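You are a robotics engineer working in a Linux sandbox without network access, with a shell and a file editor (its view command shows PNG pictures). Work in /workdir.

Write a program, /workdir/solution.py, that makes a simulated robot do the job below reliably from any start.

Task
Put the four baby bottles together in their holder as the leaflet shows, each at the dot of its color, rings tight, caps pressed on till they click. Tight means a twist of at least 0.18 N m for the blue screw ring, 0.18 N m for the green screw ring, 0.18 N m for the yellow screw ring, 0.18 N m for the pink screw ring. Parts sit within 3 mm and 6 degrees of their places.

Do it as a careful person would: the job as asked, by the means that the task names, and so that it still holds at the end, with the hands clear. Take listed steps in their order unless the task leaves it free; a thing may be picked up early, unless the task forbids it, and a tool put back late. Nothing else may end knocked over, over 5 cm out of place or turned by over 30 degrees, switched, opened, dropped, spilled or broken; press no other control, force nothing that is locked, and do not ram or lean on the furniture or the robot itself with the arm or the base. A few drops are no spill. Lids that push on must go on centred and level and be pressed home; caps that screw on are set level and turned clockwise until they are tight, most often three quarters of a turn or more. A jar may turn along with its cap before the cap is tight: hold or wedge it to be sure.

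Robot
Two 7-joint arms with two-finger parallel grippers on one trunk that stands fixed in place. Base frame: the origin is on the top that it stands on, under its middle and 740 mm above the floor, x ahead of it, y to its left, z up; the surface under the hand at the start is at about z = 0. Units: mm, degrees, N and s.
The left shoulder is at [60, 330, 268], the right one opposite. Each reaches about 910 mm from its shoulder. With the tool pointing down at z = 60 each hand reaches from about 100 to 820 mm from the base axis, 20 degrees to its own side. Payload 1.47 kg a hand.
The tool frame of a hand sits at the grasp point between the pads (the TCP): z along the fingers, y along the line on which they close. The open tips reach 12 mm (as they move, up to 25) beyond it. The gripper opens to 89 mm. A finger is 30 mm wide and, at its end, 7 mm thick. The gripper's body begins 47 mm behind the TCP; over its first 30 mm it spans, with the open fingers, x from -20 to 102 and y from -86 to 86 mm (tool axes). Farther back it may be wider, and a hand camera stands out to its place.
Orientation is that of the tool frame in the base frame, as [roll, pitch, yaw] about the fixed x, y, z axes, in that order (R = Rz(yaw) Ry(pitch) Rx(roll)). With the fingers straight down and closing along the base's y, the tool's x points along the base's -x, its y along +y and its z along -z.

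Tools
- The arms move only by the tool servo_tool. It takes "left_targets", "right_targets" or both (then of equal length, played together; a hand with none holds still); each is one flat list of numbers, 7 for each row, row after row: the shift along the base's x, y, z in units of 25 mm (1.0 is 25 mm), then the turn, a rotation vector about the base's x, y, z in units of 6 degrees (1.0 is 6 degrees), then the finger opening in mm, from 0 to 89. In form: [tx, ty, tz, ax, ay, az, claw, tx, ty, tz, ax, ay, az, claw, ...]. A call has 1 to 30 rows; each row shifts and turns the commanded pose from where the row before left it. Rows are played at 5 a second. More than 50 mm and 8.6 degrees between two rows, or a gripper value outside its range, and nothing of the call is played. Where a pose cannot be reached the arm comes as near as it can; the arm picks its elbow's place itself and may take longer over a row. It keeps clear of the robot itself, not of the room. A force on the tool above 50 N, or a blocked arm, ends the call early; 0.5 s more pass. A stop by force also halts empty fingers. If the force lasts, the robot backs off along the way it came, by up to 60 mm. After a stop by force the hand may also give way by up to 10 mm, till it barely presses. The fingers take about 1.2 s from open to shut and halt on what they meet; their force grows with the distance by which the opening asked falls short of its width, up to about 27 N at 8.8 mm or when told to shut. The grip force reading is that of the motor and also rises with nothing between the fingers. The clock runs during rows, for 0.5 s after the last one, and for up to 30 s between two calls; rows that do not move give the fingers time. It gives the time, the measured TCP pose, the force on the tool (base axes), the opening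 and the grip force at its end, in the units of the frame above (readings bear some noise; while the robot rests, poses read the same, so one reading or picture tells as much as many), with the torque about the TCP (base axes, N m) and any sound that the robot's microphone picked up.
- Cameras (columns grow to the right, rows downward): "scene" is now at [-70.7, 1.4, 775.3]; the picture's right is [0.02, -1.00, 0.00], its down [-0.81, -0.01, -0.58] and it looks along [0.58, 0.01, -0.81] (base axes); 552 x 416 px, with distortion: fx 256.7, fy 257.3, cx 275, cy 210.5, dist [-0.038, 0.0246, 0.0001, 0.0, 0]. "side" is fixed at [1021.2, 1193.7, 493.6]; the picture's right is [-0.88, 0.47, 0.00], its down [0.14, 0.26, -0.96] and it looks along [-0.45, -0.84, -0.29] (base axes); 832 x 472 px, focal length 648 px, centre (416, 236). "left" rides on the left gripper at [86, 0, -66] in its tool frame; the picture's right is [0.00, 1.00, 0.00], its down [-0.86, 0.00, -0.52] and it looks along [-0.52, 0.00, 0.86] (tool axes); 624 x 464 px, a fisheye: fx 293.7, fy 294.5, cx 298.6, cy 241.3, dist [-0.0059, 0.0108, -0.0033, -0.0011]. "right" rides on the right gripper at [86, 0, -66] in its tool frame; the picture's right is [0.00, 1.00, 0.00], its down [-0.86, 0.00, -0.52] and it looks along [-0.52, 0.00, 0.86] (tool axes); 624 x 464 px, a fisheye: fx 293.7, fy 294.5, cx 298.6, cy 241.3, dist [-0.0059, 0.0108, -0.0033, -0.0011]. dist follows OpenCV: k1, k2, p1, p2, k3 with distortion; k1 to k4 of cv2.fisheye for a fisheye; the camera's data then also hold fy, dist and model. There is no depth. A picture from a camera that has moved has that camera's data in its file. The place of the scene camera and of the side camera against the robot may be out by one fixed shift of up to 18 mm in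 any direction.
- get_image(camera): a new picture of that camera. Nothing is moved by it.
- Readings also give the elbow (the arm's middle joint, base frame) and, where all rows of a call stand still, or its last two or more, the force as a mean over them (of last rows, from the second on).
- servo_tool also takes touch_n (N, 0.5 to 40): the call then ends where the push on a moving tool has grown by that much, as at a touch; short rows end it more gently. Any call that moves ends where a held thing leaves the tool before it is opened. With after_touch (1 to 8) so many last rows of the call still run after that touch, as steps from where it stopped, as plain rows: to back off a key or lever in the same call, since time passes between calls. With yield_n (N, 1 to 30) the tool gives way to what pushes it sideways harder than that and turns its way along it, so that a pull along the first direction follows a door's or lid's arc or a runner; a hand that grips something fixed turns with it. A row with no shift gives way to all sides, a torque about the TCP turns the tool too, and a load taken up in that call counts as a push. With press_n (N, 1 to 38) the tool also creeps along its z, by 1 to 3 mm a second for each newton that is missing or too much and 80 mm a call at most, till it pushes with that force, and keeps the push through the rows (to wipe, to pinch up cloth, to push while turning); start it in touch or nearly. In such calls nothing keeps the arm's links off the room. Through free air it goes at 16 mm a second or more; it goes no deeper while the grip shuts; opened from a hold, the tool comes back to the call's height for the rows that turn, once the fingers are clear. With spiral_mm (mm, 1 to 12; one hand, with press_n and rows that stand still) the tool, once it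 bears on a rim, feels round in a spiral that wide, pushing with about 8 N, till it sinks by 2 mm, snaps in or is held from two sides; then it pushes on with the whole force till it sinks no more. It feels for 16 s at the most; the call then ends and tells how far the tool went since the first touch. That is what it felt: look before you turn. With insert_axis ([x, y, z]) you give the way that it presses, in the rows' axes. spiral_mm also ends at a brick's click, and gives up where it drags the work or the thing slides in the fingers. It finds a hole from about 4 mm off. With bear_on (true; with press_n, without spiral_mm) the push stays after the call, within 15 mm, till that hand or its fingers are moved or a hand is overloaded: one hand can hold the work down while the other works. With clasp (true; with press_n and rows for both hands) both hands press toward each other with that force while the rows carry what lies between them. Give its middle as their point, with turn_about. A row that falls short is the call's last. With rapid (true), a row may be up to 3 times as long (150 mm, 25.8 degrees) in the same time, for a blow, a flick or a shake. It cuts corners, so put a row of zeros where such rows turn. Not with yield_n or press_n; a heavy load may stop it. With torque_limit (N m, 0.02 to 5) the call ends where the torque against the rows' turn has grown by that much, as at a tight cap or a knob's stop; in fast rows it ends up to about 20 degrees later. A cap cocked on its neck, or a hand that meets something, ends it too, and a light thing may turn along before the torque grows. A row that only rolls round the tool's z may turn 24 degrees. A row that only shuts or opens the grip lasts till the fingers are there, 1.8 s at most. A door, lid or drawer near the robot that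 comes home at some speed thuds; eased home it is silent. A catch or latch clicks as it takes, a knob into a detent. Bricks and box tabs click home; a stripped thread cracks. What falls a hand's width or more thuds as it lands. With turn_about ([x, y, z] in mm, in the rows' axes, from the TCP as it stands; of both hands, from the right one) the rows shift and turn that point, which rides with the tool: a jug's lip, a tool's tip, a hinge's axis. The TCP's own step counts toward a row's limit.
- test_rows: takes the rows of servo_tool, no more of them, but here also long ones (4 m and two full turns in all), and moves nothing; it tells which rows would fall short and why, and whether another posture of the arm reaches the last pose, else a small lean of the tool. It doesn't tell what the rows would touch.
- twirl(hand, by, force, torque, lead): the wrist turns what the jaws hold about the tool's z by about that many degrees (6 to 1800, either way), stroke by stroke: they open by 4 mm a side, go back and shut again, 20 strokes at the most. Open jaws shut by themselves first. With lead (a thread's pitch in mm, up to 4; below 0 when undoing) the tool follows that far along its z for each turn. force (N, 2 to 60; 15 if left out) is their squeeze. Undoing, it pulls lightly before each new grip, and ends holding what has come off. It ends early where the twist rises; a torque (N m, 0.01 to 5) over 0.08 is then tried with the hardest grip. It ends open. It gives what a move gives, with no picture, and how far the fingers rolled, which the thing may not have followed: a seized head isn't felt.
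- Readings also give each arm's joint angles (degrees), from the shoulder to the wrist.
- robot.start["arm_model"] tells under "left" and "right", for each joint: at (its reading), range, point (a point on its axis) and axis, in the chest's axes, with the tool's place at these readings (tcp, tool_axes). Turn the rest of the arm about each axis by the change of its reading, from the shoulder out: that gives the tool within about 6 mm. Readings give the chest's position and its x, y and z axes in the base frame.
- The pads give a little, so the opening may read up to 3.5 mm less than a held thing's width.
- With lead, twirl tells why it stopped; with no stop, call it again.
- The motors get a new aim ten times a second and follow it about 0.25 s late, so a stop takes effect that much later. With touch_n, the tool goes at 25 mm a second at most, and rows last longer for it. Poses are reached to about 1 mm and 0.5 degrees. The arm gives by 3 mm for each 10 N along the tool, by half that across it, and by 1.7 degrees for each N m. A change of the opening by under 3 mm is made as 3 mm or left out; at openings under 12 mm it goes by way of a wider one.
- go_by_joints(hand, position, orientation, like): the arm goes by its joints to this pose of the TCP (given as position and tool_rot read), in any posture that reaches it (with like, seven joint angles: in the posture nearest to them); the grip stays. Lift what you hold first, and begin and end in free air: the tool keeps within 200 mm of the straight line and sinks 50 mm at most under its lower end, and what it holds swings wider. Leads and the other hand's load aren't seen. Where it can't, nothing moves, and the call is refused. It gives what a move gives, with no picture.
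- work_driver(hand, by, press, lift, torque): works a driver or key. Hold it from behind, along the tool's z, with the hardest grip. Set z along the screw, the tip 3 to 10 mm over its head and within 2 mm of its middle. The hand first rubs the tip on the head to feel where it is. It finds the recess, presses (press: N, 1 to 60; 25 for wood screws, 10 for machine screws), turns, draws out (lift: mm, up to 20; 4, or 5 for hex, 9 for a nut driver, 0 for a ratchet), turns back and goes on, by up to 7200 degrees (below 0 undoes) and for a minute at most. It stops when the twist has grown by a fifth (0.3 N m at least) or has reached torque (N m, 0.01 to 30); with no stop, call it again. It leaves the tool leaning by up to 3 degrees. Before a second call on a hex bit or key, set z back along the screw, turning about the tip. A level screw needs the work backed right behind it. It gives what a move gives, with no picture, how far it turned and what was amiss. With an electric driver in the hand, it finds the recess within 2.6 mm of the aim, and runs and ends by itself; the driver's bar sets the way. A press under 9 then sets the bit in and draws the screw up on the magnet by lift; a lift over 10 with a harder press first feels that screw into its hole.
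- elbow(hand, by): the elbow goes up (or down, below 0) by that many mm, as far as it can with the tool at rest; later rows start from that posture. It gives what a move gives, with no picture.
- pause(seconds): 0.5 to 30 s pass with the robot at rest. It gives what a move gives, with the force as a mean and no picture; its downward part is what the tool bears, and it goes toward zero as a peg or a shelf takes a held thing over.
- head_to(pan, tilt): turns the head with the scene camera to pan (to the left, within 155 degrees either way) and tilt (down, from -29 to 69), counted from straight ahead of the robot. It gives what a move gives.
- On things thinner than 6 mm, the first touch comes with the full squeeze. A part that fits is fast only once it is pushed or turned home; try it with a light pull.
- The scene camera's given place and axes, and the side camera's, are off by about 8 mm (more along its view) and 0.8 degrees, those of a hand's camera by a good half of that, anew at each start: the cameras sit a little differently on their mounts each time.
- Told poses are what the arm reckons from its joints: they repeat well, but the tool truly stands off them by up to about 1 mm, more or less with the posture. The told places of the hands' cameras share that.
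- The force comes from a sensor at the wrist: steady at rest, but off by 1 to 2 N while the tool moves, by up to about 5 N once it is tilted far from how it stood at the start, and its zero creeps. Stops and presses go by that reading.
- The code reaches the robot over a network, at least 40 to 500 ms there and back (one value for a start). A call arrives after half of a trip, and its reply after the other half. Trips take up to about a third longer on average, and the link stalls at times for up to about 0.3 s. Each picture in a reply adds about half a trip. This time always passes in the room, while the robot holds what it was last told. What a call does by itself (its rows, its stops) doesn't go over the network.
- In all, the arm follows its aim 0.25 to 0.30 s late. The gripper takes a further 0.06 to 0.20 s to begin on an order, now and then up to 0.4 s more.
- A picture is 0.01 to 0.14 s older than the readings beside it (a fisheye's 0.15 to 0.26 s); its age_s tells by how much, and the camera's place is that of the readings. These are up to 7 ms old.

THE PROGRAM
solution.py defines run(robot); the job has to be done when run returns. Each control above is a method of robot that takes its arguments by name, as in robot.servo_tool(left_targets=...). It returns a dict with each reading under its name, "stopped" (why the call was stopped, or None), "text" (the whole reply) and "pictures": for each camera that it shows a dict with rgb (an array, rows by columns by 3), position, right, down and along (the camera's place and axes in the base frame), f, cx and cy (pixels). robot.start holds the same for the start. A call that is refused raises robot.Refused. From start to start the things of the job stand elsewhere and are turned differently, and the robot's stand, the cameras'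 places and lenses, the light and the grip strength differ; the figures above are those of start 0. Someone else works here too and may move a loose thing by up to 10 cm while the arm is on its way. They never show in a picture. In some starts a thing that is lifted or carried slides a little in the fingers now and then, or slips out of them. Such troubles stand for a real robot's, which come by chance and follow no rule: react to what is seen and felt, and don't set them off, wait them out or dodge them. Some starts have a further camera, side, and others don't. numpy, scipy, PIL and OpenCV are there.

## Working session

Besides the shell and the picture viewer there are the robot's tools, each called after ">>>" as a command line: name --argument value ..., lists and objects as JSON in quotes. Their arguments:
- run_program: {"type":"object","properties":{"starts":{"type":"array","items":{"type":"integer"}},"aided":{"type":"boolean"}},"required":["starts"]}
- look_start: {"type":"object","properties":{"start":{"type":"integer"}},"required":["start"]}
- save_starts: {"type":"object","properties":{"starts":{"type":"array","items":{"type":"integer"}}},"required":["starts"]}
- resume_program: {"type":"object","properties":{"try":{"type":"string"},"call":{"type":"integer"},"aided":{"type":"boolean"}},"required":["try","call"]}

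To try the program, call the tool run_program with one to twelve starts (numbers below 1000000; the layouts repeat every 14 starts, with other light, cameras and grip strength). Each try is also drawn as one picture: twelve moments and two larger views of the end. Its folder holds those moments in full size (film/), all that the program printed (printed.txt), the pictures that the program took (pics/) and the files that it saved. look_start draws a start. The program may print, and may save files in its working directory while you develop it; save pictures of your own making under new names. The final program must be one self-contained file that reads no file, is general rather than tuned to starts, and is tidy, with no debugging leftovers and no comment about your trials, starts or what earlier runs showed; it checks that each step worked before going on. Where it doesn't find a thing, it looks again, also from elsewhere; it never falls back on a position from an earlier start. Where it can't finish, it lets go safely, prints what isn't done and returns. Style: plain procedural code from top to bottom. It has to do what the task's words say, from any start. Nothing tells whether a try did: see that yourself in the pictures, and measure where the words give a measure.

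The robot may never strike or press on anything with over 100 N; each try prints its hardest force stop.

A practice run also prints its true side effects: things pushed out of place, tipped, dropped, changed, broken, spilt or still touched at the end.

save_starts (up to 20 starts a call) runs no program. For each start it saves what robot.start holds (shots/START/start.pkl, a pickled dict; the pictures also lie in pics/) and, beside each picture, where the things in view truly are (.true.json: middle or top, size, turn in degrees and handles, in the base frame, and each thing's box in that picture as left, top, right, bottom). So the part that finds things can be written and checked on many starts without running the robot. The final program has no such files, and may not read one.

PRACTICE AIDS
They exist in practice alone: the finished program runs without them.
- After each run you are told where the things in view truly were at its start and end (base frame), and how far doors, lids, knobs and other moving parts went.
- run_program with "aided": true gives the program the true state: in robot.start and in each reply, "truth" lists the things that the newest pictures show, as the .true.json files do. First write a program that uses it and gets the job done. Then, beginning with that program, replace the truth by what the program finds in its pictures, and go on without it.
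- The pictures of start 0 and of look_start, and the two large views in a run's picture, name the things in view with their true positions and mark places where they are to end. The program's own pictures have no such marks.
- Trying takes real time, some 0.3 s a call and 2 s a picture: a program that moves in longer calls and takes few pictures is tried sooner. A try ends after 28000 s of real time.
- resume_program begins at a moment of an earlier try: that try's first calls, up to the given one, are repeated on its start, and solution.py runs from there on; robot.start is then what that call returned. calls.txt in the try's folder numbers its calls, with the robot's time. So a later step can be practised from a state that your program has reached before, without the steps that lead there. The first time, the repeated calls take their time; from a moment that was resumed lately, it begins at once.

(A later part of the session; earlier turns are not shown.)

>>> run_program --starts '[5,4]' --aided true

```text
start 5: the program ran to its end; ended at 151 s after 58 calls; force stops 0; side effects: none; picture: runs/017_start5/film.png
truly, at the start (base frame, mm): bottle holder middle [198.0, -252.0, 16.0], turned 90.0 degrees; blue baby bottle middle [223.0, -549.0, 60.0], turned 86.0 degrees; vent tube middle [307.0, -663.0, 52.0], turned 86.0 degrees; rubber nipple middle [296.0, -24.0, 28.0], turned 90.0 degrees; green baby bottle middle [136.0, -591.0, 60.0], turned 86.0 degrees; vent tube middle [311.0, -607.0, 52.0], turned 86.0 degrees; rubber nipple middle [296.0, 60.0, 28.0], turned 90.0 degrees; yellow baby bottle middle [142.0, -499.0, 60.0], turned 86.0 degrees; vent tube middle [315.0, -551.0, 52.0], turned 86.0 degrees; rubber nipple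 middle [296.0, 144.0, 28.0], turned 90.0 degrees; pink baby bottle middle [217.0, -640.0, 60.0], turned 86.0 degrees; vent tube middle [319.0, -495.0, 52.0], turned 86.0 degrees; rubber nipple middle [296.0, 228.0, 28.0], turned 90.0 degrees; blue screw ring middle [212.0, 144.0, 19.0], turned 90.0 degrees; blue bottle cap middle [126.0, 60.0, 33.0], turned 90.0 degrees; green screw ring middle [212.0, -24.0, 19.0], turned 90.0 degrees
truly, at the end (base frame, mm): bottle holder middle [263.0, -283.0, 16.0], turned 93.0 degrees; blue baby bottle middle [223.0, -549.0, 60.0], turned 86.0 degrees; vent tube middle [307.0, -663.0, 52.0], turned 86.0 degrees; rubber nipple middle [296.0, -24.0, 28.0], turned 90.0 degrees; green baby bottle middle [136.0, -591.0, 60.0], turned 86.0 degrees; vent tube middle [311.0, -607.0, 52.0], turned 86.0 degrees; rubber nipple middle [296.0, 60.0, 28.0], turned 90.0 degrees; yellow baby bottle middle [142.0, -499.0, 60.0], turned 86.0 degrees; vent tube middle [315.0, -551.0, 52.0], turned 86.0 degrees; rubber nipple middle [296.0, 144.0, 28.0], turned 90.0 degrees; pink baby bottle middle [217.0, -640.0, 60.0], turned 86.0 degrees; vent tube middle [319.0, -495.0, 52.0], turned 86.0 degrees; rubber nipple middle [296.0, 228.0, 28.0], turned 90.0 degrees; blue screw ring middle [212.0, 144.0, 19.0], turned 90.0 degrees; blue bottle cap middle [126.0, 60.0, 33.0], turned 90.0 degrees; green screw ring middle [212.0, -24.0, 19.0], turned 90.0 degrees

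start 4: the program ran to its end; ended at 90 s after 41 calls; force stops 0; side effects: none; picture: runs/017_start4/film.png
truly, at the start (base frame, mm): bottle holder middle [434.0, -130.0, 16.0], turned 89.0 degrees; blue baby bottle middle [460.0, -400.0, 60.0], turned 91.0 degrees; vent tube middle [553.0, -507.0, 52.0], turned 91.0 degrees; rubber nipple middle [546.0, 126.0, 28.0], turned 90.0 degrees; green baby bottle middle [377.0, -449.0, 60.0], turned 91.0 degrees; vent tube middle [553.0, -451.0, 52.0], turned 91.0 degrees; rubber nipple middle [546.0, 210.0, 28.0], turned 90.0 degrees; yellow baby bottle middle [376.0, -357.0, 60.0], turned 91.0 degrees; vent tube middle [552.0, -395.0, 52.0], turned 91.0 degrees; rubber nipple middle [546.0, 294.0, 28.0], turned 90.0 degrees; pink baby bottle middle [461.0, -492.0, 60.0], turned 91.0 degrees; vent tube middle [551.0, -339.0, 52.0], turned 91.0 degrees; rubber nipple middle [546.0, 378.0, 28.0], turned 90.0 degrees; blue screw ring middle [462.0, 294.0, 19.0], turned 90.0 degrees; blue bottle cap middle [376.0, 210.0, 33.0], turned 90.0 degrees; green screw ring middle [462.0, 126.0, 19.0], turned 90.0 degrees
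truly, at the end (base frame, mm): bottle holder middle [434.0, -130.0, 16.0], turned 89.0 degrees; blue baby bottle middle [460.0, -400.0, 60.0], turned 91.0 degrees; vent tube middle [553.0, -507.0, 52.0], turned 91.0 degrees; rubber nipple middle [546.0, 126.0, 28.0], turned 90.0 degrees; green baby bottle middle [377.0, -449.0, 60.0], turned 91.0 degrees; vent tube middle [553.0, -451.0, 52.0], turned 91.0 degrees; rubber nipple middle [546.0, 210.0, 28.0], turned 90.0 degrees; yellow baby bottle middle [376.0, -357.0, 60.0], turned 91.0 degrees; vent tube middle [552.0, -395.0, 52.0], turned 91.0 degrees; rubber nipple middle [546.0, 294.0, 28.0], turned 90.0 degrees; pink baby bottle middle [461.0, -492.0, 60.0], turned 91.0 degrees; vent tube middle [551.0, -339.0, 52.0], turned 91.0 degrees; rubber nipple middle [546.0, 378.0, 28.0], turned 90.0 degrees; blue screw ring middle [462.0, 294.0, 19.0], turned 90.0 degrees; blue bottle cap middle [376.0, 210.0, 33.0], turned 90.0 degrees; green screw ring middle [462.0, 126.0, 19.0], turned 90.0 degrees
```

```bash
cd /workdir; cat runs/*_start5/log.txt | sed 's/, /,/g; s/  */ /g' | cut -c1-420
```

```text
cal left [ 233. -212. 230.] 70.0 err [0.2 0.2 0.5] [53.6,20.2,22.2,92.1,-7.7,69.1,147.4] [131.0,200.1,525.9]
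cal left [ 233. -212. 230.] -70.0 err [-0.2 -0.1 1. ] [38.8,23.7,41.1,91.8,-16.4,70.5,13.1] [157.9,206.8,521.0]
cal left [ 233. -212. 130.] 0.0 err [-0.2 0.2 -0.7] [48.5,27.2,27.7,100.8,-14.6,55.7,81.7] [157.9,182.9,507.1]
cal right [ 233. -292. 230.] 70.0 err [-0.2 0.2 -0.2] [0.0,-67.4,8.7,162.0,7.9,85.1,-67.6] [-191.0,-322.0,428.1]
cal right [ 233. -292. 230.] -70.0 err [-0.1 -0.7 -0.1] [-44.1,-83.3,32.0,159.0,32.7,101.1,37.3] [-126.0,-110.9,345.9]
cal right [ 233. -292. 130.] 0.0 err [-0.2 0.1 0.4] [-16.2,-73.0,32.8,176.3,32.2,76.1,-14.1] [-189.0,-228.3,396.1]
bottle right [ 142. -499. 175.] 0 err [ 0.2 0.9 -0.6] [-46.7,-65.7,-15.9,169.9,-14.9,75.4,-49.6] [-119.0,-160.0,433.9]
bottle right [ 136. -591. 175.] 0 err [ 0.3 -0.4 0.3] [-44.2,-42.2,-28.0,157.8,-20.8,62.5,-55.7] [-74.0,-233.9,516.1]
bottle right [ 223. -549. 175.] 0 err [-0.7 0.1 0.2] [-37.3,-38.9,-15.5,158.4,-11.2,59.9,-43.8] [-64.1,-254.0,528.0]
tube right [ 307. -663. 165.] 0 err [-0.1 -0.2 -0.2] [-31.8,-6.2,-21.3,134.4,-2.8,51.4,-51.2] [64.2,-355.1,565.2]
tube right [ 319. -495. 165.] 0 err [ 0.5 0. -0.4] [-26.7,-28.0,-5.7,154.2,-3.3,53.7,-29.8] [-23.8,-294.0,551.0]
ring right [212. -24. 100.] 0 err [-0.3 0.7 0.4] [0.6,-25.7,65.1,151.2,33.7,45.6,38.2] [-48.0,-282.9,542.2]
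ring right [212. 228. 100.] 0 err [ 0.4 -1.1 -0.7] [-61.3,-43.1,124.9,98.0,39.9,60.8,50.1] [-9.0,-115.1,461.9]
cap right [126. -24. 115.] 0 err [0.1 0.6 1.3] [21.1,-35.9,58.4,154.9,38.8,53.0,48.0] [-96.0,-341.9,520.9]
low right [126. -24. 70.] 0 err [ 0.1 0.3 -0.5] [15.6,-26.8,68.0,157.6,40.0,40.5,48.6] [-62.9,-314.0,538.0]
cap the right hand did not get to [126. 228. 115.]: out of reach hed as far as the arm can: row 10 (row 10: the arm would meet the other arm; short by 9.0 mm and 0.0 degrees)
right joints allow a turn about the tool's z of: [110.0,0.0]
chest position: [0.2,-0.0,268.1]
chest axes: [[1.0,0.0,0.0],[0.0,1.0,0.0],[0.0,0.0,1.0]]
head pan,tilt: [-18.2,64.5]
cap right [126. 228. 115.] 0 err [ 4.8 -81.5 115.3] [-19.9,-14.6,95.9,113.7,15.9,65.4,69.5] [2.9,-253.8,550.2]
low the right hand did not get to [126. 228. 70.]: out of reach ched as far as the arm can: row 2 (row 2: the arm would meet the other arm; short by 36.0 mm and 0.0 degrees)
right joints allow a turn about the tool's z of: [110.0,0.0]
chest position: [0.2,-0.0,268.1]
chest axes: [[1.0,0.0,0.0],[0.0,1.0,0.0],[0.0,0.0,1.0]]
head pan,tilt: [-18.2,64.5]
low right [126. 228. 70.] 0 err [ 5. -81.5 159.7] [-21.2,-15.0,96.9,113.2,16.3,66.0,69.2] [1.9,-252.1,549.1]
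nipple right [296. -24. 105.] 0 err [ 0.8 0.2 -0.1] [-7.3,-8.2,59.8,144.0,11.4,40.6,43.5] [50.0,-282.9,561.9]
nipple right [296. 228. 105.] 0 err [-1. -0.5 -0.3] [30.2,44.7,49.3,89.7,-36.7,63.2,88.6] [239.1,-179.0,452.0]
well right [ 192. -381. 200.] 0 err [0.6 0.6 0.2] [-26.8,-79.2,4.2,170.0,4.1,89.3,-26.1] [-186.0,-200.8,373.9]
well low the right hand did not get to [ 192. -381. 80.]: stopped in row 5 (right hand): the arm was blocked (upper arm on something outside); the commanded pose is now the measured one -0.0,268.1]
chest axes: [[1.0,0.0,0.0],[0.0,1.0,0.0],[0.0,0.0,1.0]]
head pan,tilt: [-18.2,64.5]
hardest press of base,trunk or arm so far: 47 N
stops so far: 1
stopped in row 5 (right hand): the arm was blocked (upper arm on something outside); the commanded pose is now the measured one
well low right [ 192. -381. 80.] 0 err [ 0.7 -1.4 66.5] [-0.3,-82.3,-21.2,177.6,-20.7,86.1,-0.9] [-224.1,-348.0,356.1]
well+ the right hand did not get to [ 192. -381. 135.]: stopped in row 4 (right hand): the arm was blocked (upper arm on something outside); the commanded pose is now the measured one -0.0,268.1]
chest axes: [[1.0,0.0,0.0],[0.0,1.0,0.0],[0.0,0.0,1.0]]
head pan,tilt: [-18.2,64.5]
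hardest press of base,trunk or arm so far: 56 N
stops so far: 2
stopped in row 4 (right hand): the arm was blocked (upper arm on something outside); the commanded pose is now the measured one
well+ right [ 192. -381. 135.] 53.87528085392752 err [ 2.1 -1.4 18.1] [3.1,-83.1,-22.4,176.4,-22.3,87.6,-9.7] [-223.9,-365.2,350.8]
well- right [ 192. -381. 135.] -96.12471914607248 err [ 0.3 -0.3 0.5] [-10.3,-83.7,-12.6,181.1,-12.7,82.8,82.4] [-222.8,-290.1,351.0]
well the right hand did not get to [ 192. -295. 200.]: out of reach t's body; short by 14.0 mm and 0.0 degrees)
right joints allow a turn about the tool's z of: [0.0,-140.0]
chest position: [0.2,-0.0,268.1]
chest axes: [[1.0,0.0,0.0],[0.0,1.0,0.0],[0.0,0.0,1.0]]
head pan,tilt: [-18.2,64.5]
hardest press of base,trunk or arm so far: 56 N
stops so far: 2
well right [ 192. -295. 200.] 0 err [ 0.4 -86. -15.5] [-8.2,-81.1,-9.8,172.6,-9.8,88.5,82.9] [-219.9,-299.1,365.1]
well low the right hand did not get to [ 192. -295. 80.]: stopped in row 9 (right hand): the arm was blocked (upper arm on something outside); the commanded pose is now the measured one -0.0,268.1]
chest axes: [[1.0,0.0,0.0],[0.0,1.0,0.0],[0.0,0.0,1.0]]
head pan,tilt: [-18.2,64.5]
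hardest press of base,trunk or arm so far: 84 N
stops so far: 3
stopped in row 9 (right hand): the arm was blocked (upper arm on something outside); the commanded pose is now the measured one
well low right [ 192. -295. 80.] 0 err [ 6.9 -45.8 63.2] [15.1,-83.6,-19.1,178.7,-19.3,86.3,62.9] [-210.9,-421.2,350.0]
well+ right [ 192. -295. 135.] 89.85033829898423 err [-1.1 -1.7 -1.6] [-6.5,-88.9,23.1,181.0,23.1,88.5,-90.6] [-228.0,-276.1,322.1]
well- the right hand did not get to [ 192. -295. 135.]: stopped in row 4 (right hand): the arm was blocked (upper arm on something outside); the commanded pose is now the measured one -0.0,268.1]
chest axes: [[1.0,0.0,0.0],[0.0,1.0,0.0],[0.0,0.0,1.0]]
head pan,tilt: [-18.2,64.5]
hardest press of base,trunk or arm so far: 84 N
stops so far: 4
stopped in row 4 (right hand): the arm was blocked (upper arm on something outside); the commanded pose is now the measured one
well- right [ 192. -295. 135.] -60.149661701015766 err [ 1.2 -0.7 7.9] [-8.8,-86.2,22.7,178.7,22.8,88.6,-82.9] [-223.0,-266.2,336.1]
well right [ 192. -123. 200.] 0 err [0.2 0.1 0.4] [14.1,-57.3,35.9,157.1,30.5,76.9,27.6] [-164.0,-354.9,462.0]
well low right [ 192. -123. 80.] 0 err [-0.1 -0.3 -0.5] [15.0,-43.5,52.6,169.7,45.3,49.9,25.6] [-123.0,-335.9,503.0]
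well+ right [ 192. -123. 135.] 132.47510971220896 err [ 0.2 -0.3 0.5] [39.3,-42.8,19.6,167.0,16.2,55.2,-87.7] [-77.0,-420.0,515.8]
well- right [ 192. -123. 135.] -17.524890287791038 err [-0.4 0.5 0.9] [9.3,-57.8,49.0,164.0,43.0,69.1,39.6] [-173.1,-327.9,452.9]
```

```bash
cd /workdir; ls; cat src/head.py src/motion.py src/collect.py
```

```text
Q3.pkl
cal0.py
e1.py
e10.py
e11.py
e2.py
e3.py
e4.py
e5.py
e6.py
e7.py
e8.py
e9.py
lg.sh
lib_dev.py
mk.sh
pics
runs
shots
solution.py
src
start0
v
vw.py
"""Assemble four baby bottles in their holder: bottles, vent tubes, nipples, rings, caps."""
import cv2
import numpy as np
from scipy.optimize import least_squares
from scipy.spatial.transform import Rotation

HANDS = ("left", "right")
SIDE = {"left": 1, "right": -1}
SHOULDER = {"left": np.array([60.0, 330.0, 268.0]), "right": np.array([60.0, -330.0, 268.0])}
UP = np.array([0.0, 0.0, 1.0])
OPEN = 88.0
PARK_Z = 320.0

state = {"aim": {}, "grip": {}, "load": {}, "tare": {}, "mount": {}}


class Trouble(Exception):
    """A step did not go as it should."""


# ---------------------------------------------------------------- moving the arms

def turn(vector):
    """Rotation matrix of a rotation vector in degrees."""
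    return Rotation.from_rotvec(np.radians(vector)).as_matrix()


def upright(yaw):
    """Tool orientation with the fingers down and the camera toward the given bearing."""
    return turn(yaw * UP) @ np.diag([1.0, -1.0, -1.0])


def bearing(vector):
    return np.degrees(np.arctan2(vector[1], vector[0]))


def heading(angle):
    return np.array([np.cos(np.radians(angle)), np.sin(np.radians(angle))])


def wrap(angle):
    return (angle + 180.0) % 360.0 - 180.0


def at(xy, z):
    return np.array([xy[0], xy[1], z], float)


def reading(hand, name):
    return np.array(state["last"][f"{hand}_{name}"], float)


def pose(hand):
    return reading(hand, "position"), Rotation.from_euler("xyz", reading(hand, "tool_rot"), degrees=True).as_matrix()


def tip(gap):
    """How far the fingertips reach beyond the TCP at this opening."""
    return np.sqrt(55.0 ** 2 - (gap / 2 - 9.0) ** 2) - 30.0


def play(hand, poses, **options):
    """Lead the commanded pose through poses, one row each. Returns why it stopped, or None."""
    rows = []
    for position, rotation in poses:
        before, facing = state["aim"][hand]
        spin = np.degrees(Rotation.from_matrix(rotation @ facing.T).as_rotvec())
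        rows.append([*(position - before) / 25.0, *spin / 6.0, state["grip"][hand]])
        state["aim"][hand] = position, rotation
    for first in range(0, len(rows), 30):
        targets = [float(value) for row in rows[first:first + 30] for value in row]
        state["last"] = state["robot"].servo_tool(**{f"{hand}_targets": targets}, **options)
        state["heard"] += [line for line in state["last"]["text"].split("\n") if line.startswith("heard")]
        if state["last"]["stopped"]:
            state["aim"][hand], state["load"][hand] = pose(hand), 0.0
            return state["last"]["stopped"]
    return None


def line(hand, position, rotation=None, step=30.0, rest=0):
    """Poses along the straight way from the commanded pose, and some at rest at its end."""
    start, facing = state["aim"][hand]
    rotation = facing if rotation is None else rotation
    spin = np.degrees(Rotation.from_matrix(rotation @ facing.T).as_rotvec())
    count = int(max(np.linalg.norm(position - start) / step, np.linalg.norm(spin) / 8.0)) + 1
    shares = np.minimum(np.arange(1, count + rest + 1) / count, 1.0)
    return [(start + (position - start) * share, turn(spin * share) @ facing) for share in shares]


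def move(hand, position, rotation=None, step=30.0, rest=0, **options):
    """Move straight through free air, making up for what the arm stood off its aim."""
    state["aim"][hand] = pose(hand)
    return play(hand, line(hand, position, rotation, step, rest), **options)


def travel(hand, position, yaw, height=0.0):
    """Rise, swing round the arm's own foot at a safe height, and sink to a place in free air."""
    start, facing = state["aim"][hand] = pose(hand)
    foot = SHOULDER[hand]
    wrist = SIDE[hand] * reading(hand, "joint angles")[6]
    angles = np.array([bearing(start - foot), bearing(position - foot)])
    radii = np.linalg.norm([(start - foot)[:2], (position - foot)[:2]], axis=1)
    yaws = angles + [wrist + wrap(bearing(facing[:, 0]) - angles[0] - wrist), wrap(yaw - angles[1])]
    heights = np.maximum([start[2], position[2]], height)
    poses = line(hand, at(start, heights[0]), upright(yaws[0]), 40.0)
    length = np.linalg.norm([np.ptp(radii), np.ptp(heights), radii.max() * np.radians(np.ptp(angles))])
    count = int(max(length / 40.0, np.ptp(yaws) / 8.0)) + 1
    for share in np.arange(1, count + 1) / count:
        angle, radius, z, spin = (ends[0] + (ends[1] - ends[0]) * share for ends in (angles, radii, heights, yaws))
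        poses.append((at(foot[:2] + radius * heading(angle), z), upright(spin)))
    count = int((heights[1] - position[2]) / 30.0) + 1
    poses += [(at(position, z), upright(yaw)) for z in np.linspace(heights[1], position[2], count + 1)[1:]]
    stopped = play(hand, poses + poses[-1:])
    missed = np.linalg.norm(reading(hand, "position") - position)
    if stopped or missed > 6.0:
        raise Trouble(f"the {hand} hand did not get to {position.round()}: {stopped or 'out of reach'}")


def fingers(hand, gap):
    """Open or shut the fingers; returns the opening that they come to."""
    state["grip"][hand] = gap
    play(hand, [state["aim"][hand]])
    return float(reading(hand, "finger_gap"))


def park(hand):
    place = SHOULDER[hand][:2] + 380.0 * heading(35.0 if hand == "left" else -10.0)
    if np.linalg.norm(reading(hand, "position") - at(place, PARK_Z)) > 10.0:
        travel(hand, at(place, PARK_Z), 0.0, 260.0)


import pickle
def snap(hand, tag, rec):
    r = state["robot"].get_image(camera=hand)
    rec.append((tag, hand, r["pictures"][hand], pose(hand), state["last"][f"{hand}_finger_gap"]))
def run(robot):
    state.update(robot=robot, last=robot.start, heard=[])
    LOG=open('log.txt','w')
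    for h in HANDS: state["grip"][h]=OPEN; state["aim"][h]=pose(h)
    T={}
    for t in robot.start['truth']: T.setdefault(t['name'],[]).append(t)
    rec=[]
    for h in HANDS: park(h)
    for h in HANDS: snap(h,'survey',rec)
    state["last"]=robot.pause(seconds=0.5)
    T={}
    for t in state["last"]['truth']+robot.start['truth']:
        if all(np.linalg.norm(np.subtract(t['centre'],o['centre']))>20 for o in T.get(t['name'],[])): T.setdefault(t['name'],[]).append(t)
    H=T['bottle holder'][0]; c=np.array(H['centre'][:2]); n=heading(H['yaw']-90); u=heading(H['yaw'])
    def go(h,p,yaw,tag,height=230):
        try: travel(h,p,yaw,height)
        except Trouble as e: print(tag,e,state["last"]["text"][-300:],file=LOG)
        print(tag,h,p.round(),yaw,'err',(reading(h,'position')-p).round(1),state["last"][h+'_joint angles'],state["last"][h+'_elbow'],file=LOG,flush=True)
    blue=np.array(T['blue screw ring'][0]['centre'][:2])
    left=[('ring',blue+[0,84*k]) for k in (-2,1)]+[('cap',blue+[-86,84*k]) for k in (-2,1)]+[('nipple',blue+[84,84*k]) for k in (-2,1)]
    right=[('bottle',np.array(T[k+' baby bottle'][0]['centre'][:2])) for k in ('yellow','green','blue')]+[('tube',np.array(t['centre'][:2])) for t in T['vent tube'][::3]]
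    Z={'ring':100,'cap':115,'nipple':105,'bottle':175,'tube':165}
    tight=c[0]<300
    for h in HANDS:
        spot=c+35*n+SIDE[h]*40*u
        for z,yaw in ((230,70),(230,-70),(130,0)):
            go(h,at(spot,z),yaw+H['yaw']-90,'cal'); snap(h,'cal',rec)
        for kind,p in (left if h=='left' and not tight else [] if h=='left' else right+left if tight else right):
            go(h,at(p,Z[kind]),0,kind); snap(h,kind,rec)
            if tight and kind=='cap': go(h,at(p,70),0,'low',0)
        if tight and h=='right':
            for k in (-129,-43,129):
                w=c-6*n+k*u; th=bearing(w-SHOULDER[h][:2]); state["grip"][h]=60
                go(h,at(w,200),0,'well'); go(h,at(w,80),0,'well low',0); go(h,at(w,135),th+75,'well+',0); go(h,at(w,135),th-75,'well-',0)
        park(h)
    pickle.dump((T,rec),open('rec.pkl','wb'))
```

```bash
cd /workdir; cat lib_dev.py; cat cal0.py; cat vw.py mk.sh lg.sh; nproc; free -g
```

```text
import numpy as np, cv2, pickle
from scipy.spatial.transform import Rotation as Rot
def rotm(rpy): return Rot.from_euler('xyz', rpy, degrees=True).as_matrix()
def tool_R(yaw=180, pitch=0):
    # yaw: direction of tool x in base; pitch: lean about the tool's y
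    return Rot.from_euler('z', yaw, degrees=True).as_matrix() @ np.diag([1,-1,-1.]) @ Rot.from_euler('y', pitch, degrees=True).as_matrix()
LOG=None
class D:
    def __init__(s, robot):
        global LOG
        LOG=open('log.txt','w')
        s.r=robot; s.last=robot.start; s.n=0
        s.P={h:np.array(s.last[h+'_position'],float) for h in ('left','right')}
        s.R={h:rotm(s.last[h+'_tool_rot']) for h in ('left','right')}
        s.g={h:min(89.,s.last[h+'_finger_gap']) for h in ('left','right')}
    def rows(s,h,p=None,R=None,g=None,step=35,astep=8,n=None):
        p=s.P[h] if p is None else np.array(p,float); R=s.R[h] if R is None else R
        g=s.g[h] if g is None else g
        d=p-s.P[h]; rv=np.degrees(Rot.from_matrix(R@s.R[h].T).as_rotvec())
        n=n or max(1,int(np.ceil(max(np.linalg.norm(d)/step,np.linalg.norm(rv)/astep))))
        return [list(d/n/25)+list(rv/n/6)+[g] for i in range(n)],p,R,g
    def go(s,h,p=None,R=None,g=None,step=35,astep=8,n=None,hold=0,**kw):
        rows,p,R,g=s.rows(h,p,R,g,step,astep,n)
        rows+= [[0]*6+[g]]*hold
        for i in range(0,len(rows),30):
            s.last=s.r.servo_tool(**{h+'_targets':[float(x) for r in rows[i:i+30] for x in r]},**kw)
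            if s.last['stopped']: break
        s.g[h]=g
        if s.last['stopped'] or 'press_n' in kw:
            s.sync(h)
        else: s.P[h]=p; s.R[h]=R
        return s.last
    def sync(s,h):
        s.P[h]=np.array(s.last[h+'_position'],float); s.R[h]=rotm(s.last[h+'_tool_rot'])
    def show(s,h,tag=''):
        l=s.last
        extra=[x for x in l['text'].split('\n') if not x.startswith(('left_','right_','chest','head','time_s','left joints','right joints'))]
        print(tag,l['time_s'],l[h+'_position'],l[h+'_tool_rot'],'F',l[h+'_ft_force'],'M',l[h+'_moment'],'g',l[h+'_finger_gap'],l[h+'_grasp_force'],extra,file=LOG,flush=True)
    def truth(s,*names):
        for t in s.last.get('truth',[]):
            if any(n in t['name'] for n in names): print('   T',t['name'],t['centre'],t['yaw'],t['tilt'],t['foot_top_z'],{k:v for k,v in t.items() if k not in ('name','centre','yaw','tilt','foot_top_z','size','box')},file=LOG,flush=True)
    def pic(s,cam,tag):
        r=s.r.get_image(camera=cam)
        pickle.dump(r,open(f'{tag}.pkl','wb'))
        return r
def proj(c,P):
    P=np.asarray(P,float); d=P-c['position']
    x,y,z=d@c['right'],d@c['down'],d@c['along']
    k=c.get('dist')
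    if c.get('model')=='fisheye':
        r=np.hypot(x,y)+1e-9; t=np.arctan2(r,z); t2=t*t
        s=t*(1+t2*(k[0]+t2*(k[1]+t2*(k[2]+t2*k[3]))))/r
        u,v=x*s,y*s
    else:
        u,v=x/z,y/z
        if k is not None:
            r2=u*u+v*v; s=1+r2*(k[0]+r2*(k[1]+r2*k[4])); u,v=u*s,v*s
    return np.stack([c['cx']+c['f']*u,c['cy']+c.get('fy',c['f'])*v],-1)
def ray(c,uv):
    uv=np.asarray(uv,float); u=(uv[...,0]-c['cx'])/c['f']; v=(uv[...,1]-c['cy'])/c.get('fy',c['f']); k=c.get('dist')
    if c.get('model')=='fisheye':
        td=np.hypot(u,v)+1e-9; t=td.copy()
        for i in range(6):
            t2=t*t; t=td/(1+t2*(k[0]+t2*(k[1]+t2*(k[2]+t2*k[3]))))
        x,y,z=u/td*np.sin(t),v/td*np.sin(t),np.cos(t)
    else:
        x,y=u,v
        if k is not None:
            for i in range(6):
                r2=x*x+y*y; s=1+r2*(k[0]+r2*(k[1]+r2*k[4])); x,y=u/s,v/s
        z=np.ones_like(x)
    d=x[...,None]*c['right']+y[...,None]*c['down']+z[...,None]*c['along']
    return d/np.linalg.norm(d,axis=-1,keepdims=True)
def ortho(c,o,eu,ev,nu,nv,s):
    U,V=np.meshgrid(np.arange(nu)*s,np.arange(nv)*s)
    uv=proj(c,np.array(o,float)+U[...,None]*np.array(eu,float)+V[...,None]*np.array(ev,float)).astype(np.float32)
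    return cv2.remap(c['rgb'],uv[...,0],uv[...,1],cv2.INTER_CUBIC)
def ld(f):
    r=pickle.load(open(f,'rb')); return list(r['pictures'].values())[0]
def rz(a): return Rot.from_euler('z',a,degrees=True).as_matrix()
def ext(g): return 12+np.sqrt(55**2-(35.465-(89-g)/2)**2)-42.04
def chain(m,q):
    pts=np.array(m['point'],float); ax=np.array(m['axis'],float); ax/=np.linalg.norm(ax,axis=1)[:,None]; tcp=np.array(m['tcp'],float); T=np.array(m['tool_axes'],float)
    for j in range(7):
        Rj=Rot.from_rotvec(np.radians(q[j]-m['at'][j])*ax[j]).as_matrix()
        pts[j+1:]=(pts[j+1:]-pts[j])@Rj.T+pts[j]; ax[j+1:]=ax[j+1:]@Rj.T; tcp=Rj@(tcp-pts[j])+pts[j]; T=T@Rj.T
    return pts,ax,tcp,T
def jac(m,q):
    pts,ax,tcp,T=chain(m,q); return np.vstack([np.cross(ax,(tcp-pts)/1000).T,ax.T])
def give(d,h):
    P=np.array(d.last[h+'_position']); S=np.array([60,330 if h=='left' else -330,268]); E=np.array(d.last[h+'_elbow'])
    u=(P-E)*[1,1,0]; Wr=P-76*u/np.linalg.norm(u)+[0,0,247]
    shift=np.array([0,0,0.28]); tilt=np.zeros(3)
    for j,c in ((S,1.04),(E,0.77),(Wr,3.64)):
        a=(P-j)/1000; t=c*np.cross(a,[0,0,1]); shift=shift+np.cross(t,a); tilt=tilt+t/1000
    return shift,tilt
def push(d,h,F,tag='push'):
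    for i in range(6):
        f=d.last[h+'_ft_force'][2]
        if abs(f-F)<max(1.5,0.05*F): break
        g,t=give(d,h); dF=F-f
        d.go(h,d.P[h]-np.r_[g[:2]*(F-d.load),g[2]*dF],Rot.from_rotvec(-t*(F-d.load)).as_matrix()@d.R[h],step=3,hold=2); d.load=F; d.show(h,f'{tag}{F}')
def relax(d,h,up=0):
    f=d.last[h+'_ft_force'][2]; g,t=give(d,h)
    d.go(h,d.P[h]+np.r_[g[:2]*d.load,g[2]*f+up],Rot.from_rotvec(t*d.load).as_matrix()@d.R[h],step=5,hold=1); d.load=0; d.show(h,'relax')
def spin(d,h,a,dz=0,**kw):
    return d.go(h,d.P[h]-[0,0,dz],Rot.from_rotvec(-give(d,h)[1]*d.load).as_matrix()@rz(a)@Rot.from_rotvec(give(d,h)[1]*d.load).as_matrix()@d.R[h],**kw)
def fine(d,h,p,R=None,**kw):
    d.sync(h); d.go(h,p,R,hold=1,**kw); d.sync(h)
from lib_dev import *
from scipy.optimize import least_squares
np.set_printoptions(precision=2,suppress=True)
R='runs/006_start3/'
def corr(c,q):
    A=np.stack([c['right'],c['down'],c['along']],1); U,_,V=np.linalg.svd(A); A=U@V
    B=A@Rot.from_rotvec(np.radians(q[3:])).as_matrix()
    return dict(c,position=c['position']+A@q[:3],right=B[:,0],down=B[:,1],along=B[:,2])
def dots(c):
    out=[]
    for y in (125,41,-43,-127):
        s=0.25;o=np.array([491-15,y-15,4.]);im=ortho(c,o,[1,0,0],[0,1,0],120,120,s).astype(np.float32)+3
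        ch=im/im.sum(2,keepdims=True); bg=np.median(ch.reshape(-1,3),0); d=cv2.GaussianBlur(np.linalg.norm(ch-bg,axis=2),(0,0),2)
        m=d>d.max()/2; ys,xs=np.nonzero(m)
        out.append(proj(c,o+[xs.mean()*s,ys.mean()*s,0]) if 60<m.sum()*s*s<200 else [np.nan]*2)
    return np.array(out)
Q={}
for h in 'LR':
    cs=[ld(R+f'{h}{k}.pkl') for k in range(10)]; ob=[dots(c) for c in cs]
    def res(p):
        return np.nan_to_num(np.concatenate([(proj(corr(c,p[:6]),p[6:].reshape(4,3))-o).ravel() for c,o in zip(cs,ob)]))
    r=least_squares(res,np.r_[np.zeros(6),np.array([[491,y,4] for y in (125,41,-43,-127)]).ravel()],loss='soft_l1')
    print(h,r.x[:6],r.x[6:].reshape(4,3).tolist().__repr__()[:0],np.isnan(np.array(ob)).sum()//2); print(r.x[6:].reshape(4,3)); print(r.fun.reshape(10,8)); Q[h]=r.x[:6]
pickle.dump(Q,open('Q3.pkl','wb'))
c=corr(ld(R+'L0.pkl'),Q['L'])
ims=[ortho(c,[516,189,z],[0,-1,0],[-1,0,0],1520,480,0.25) for z in (4,32)]
for im in ims:
    for x in range(400,516,10): cv2.line(im,(0,(516-x)*4),(20,(516-x)*4),(255,0,0)); cv2.putText(im,str(x),(20,(516-x)*4+4),0,0.4,(255,0,0))
    for y in range(-190,189,10): cv2.line(im,((189-y)*4,0),((189-y)*4,10 if y%50 else 25),(255,0,0))
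for y in (125,41,-43,-127):
    for r in (28,32): cv2.circle(ims[1],((189-y)*4,int((516-449-y*0.017)*4)),r*4,(0,255,0))
cv2.imwrite('v/a.png',np.vstack(ims)[...,::-1])
import sys,pickle,cv2,numpy as np
# vw.py out scale cols file[:x0,y0,x1,y1] ...
out,sc,cols=sys.argv[1],float(sys.argv[2]),int(sys.argv[3])
ims=[]
for a in sys.argv[4:]:
    f,*c=a.split(':')
    if f.endswith('.pkl'):
        im=list(pickle.load(open(f,'rb'))['pictures'].values())[0]['rgb'][...,::-1]
    else: im=cv2.imread(f)
    if c:
        x0,y0,x1,y1=map(int,c[0].split(',')); im=im[y0:y1,x0:x1]
    ims.append(cv2.resize(np.ascontiguousarray(im),None,fx=sc,fy=sc,interpolation=cv2.INTER_CUBIC if sc>1 else cv2.INTER_AREA))
H=max(i.shape[0] for i in ims);W=max(i.shape[1] for i in ims)
ims=[np.pad(i,((0,H-i.shape[0]),(0,W-i.shape[1]),(0,0))) for i in ims]
while len(ims)%cols: ims.append(np.zeros_like(ims[0]))
cv2.imwrite('v/'+out+'.png',np.vstack([np.hstack(ims[i:i+cols]) for i in range(0,len(ims),cols)]))
#!/bin/bash
cat /workdir/lib_dev.py $1 > /workdir/solution.py
#!/bin/bash
cat $1/log.txt | grep -v "nipple \[546" | sed 's/ {}//; s/\["stopped in row[^:]*://; s/; the commanded pose.*//; s/ \[\]$//; s/\.0\([], ]\)/\1/g; s/, /,/g' | cut -c1-220| awk '/^   T/{printf " |%s", substr($0,10); next}{printf "\n%s", $0}'
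2
               total        used        free      shared  buff/cache   available
Mem:               3           0           3           0           0           3
Swap:              0           0           0
```

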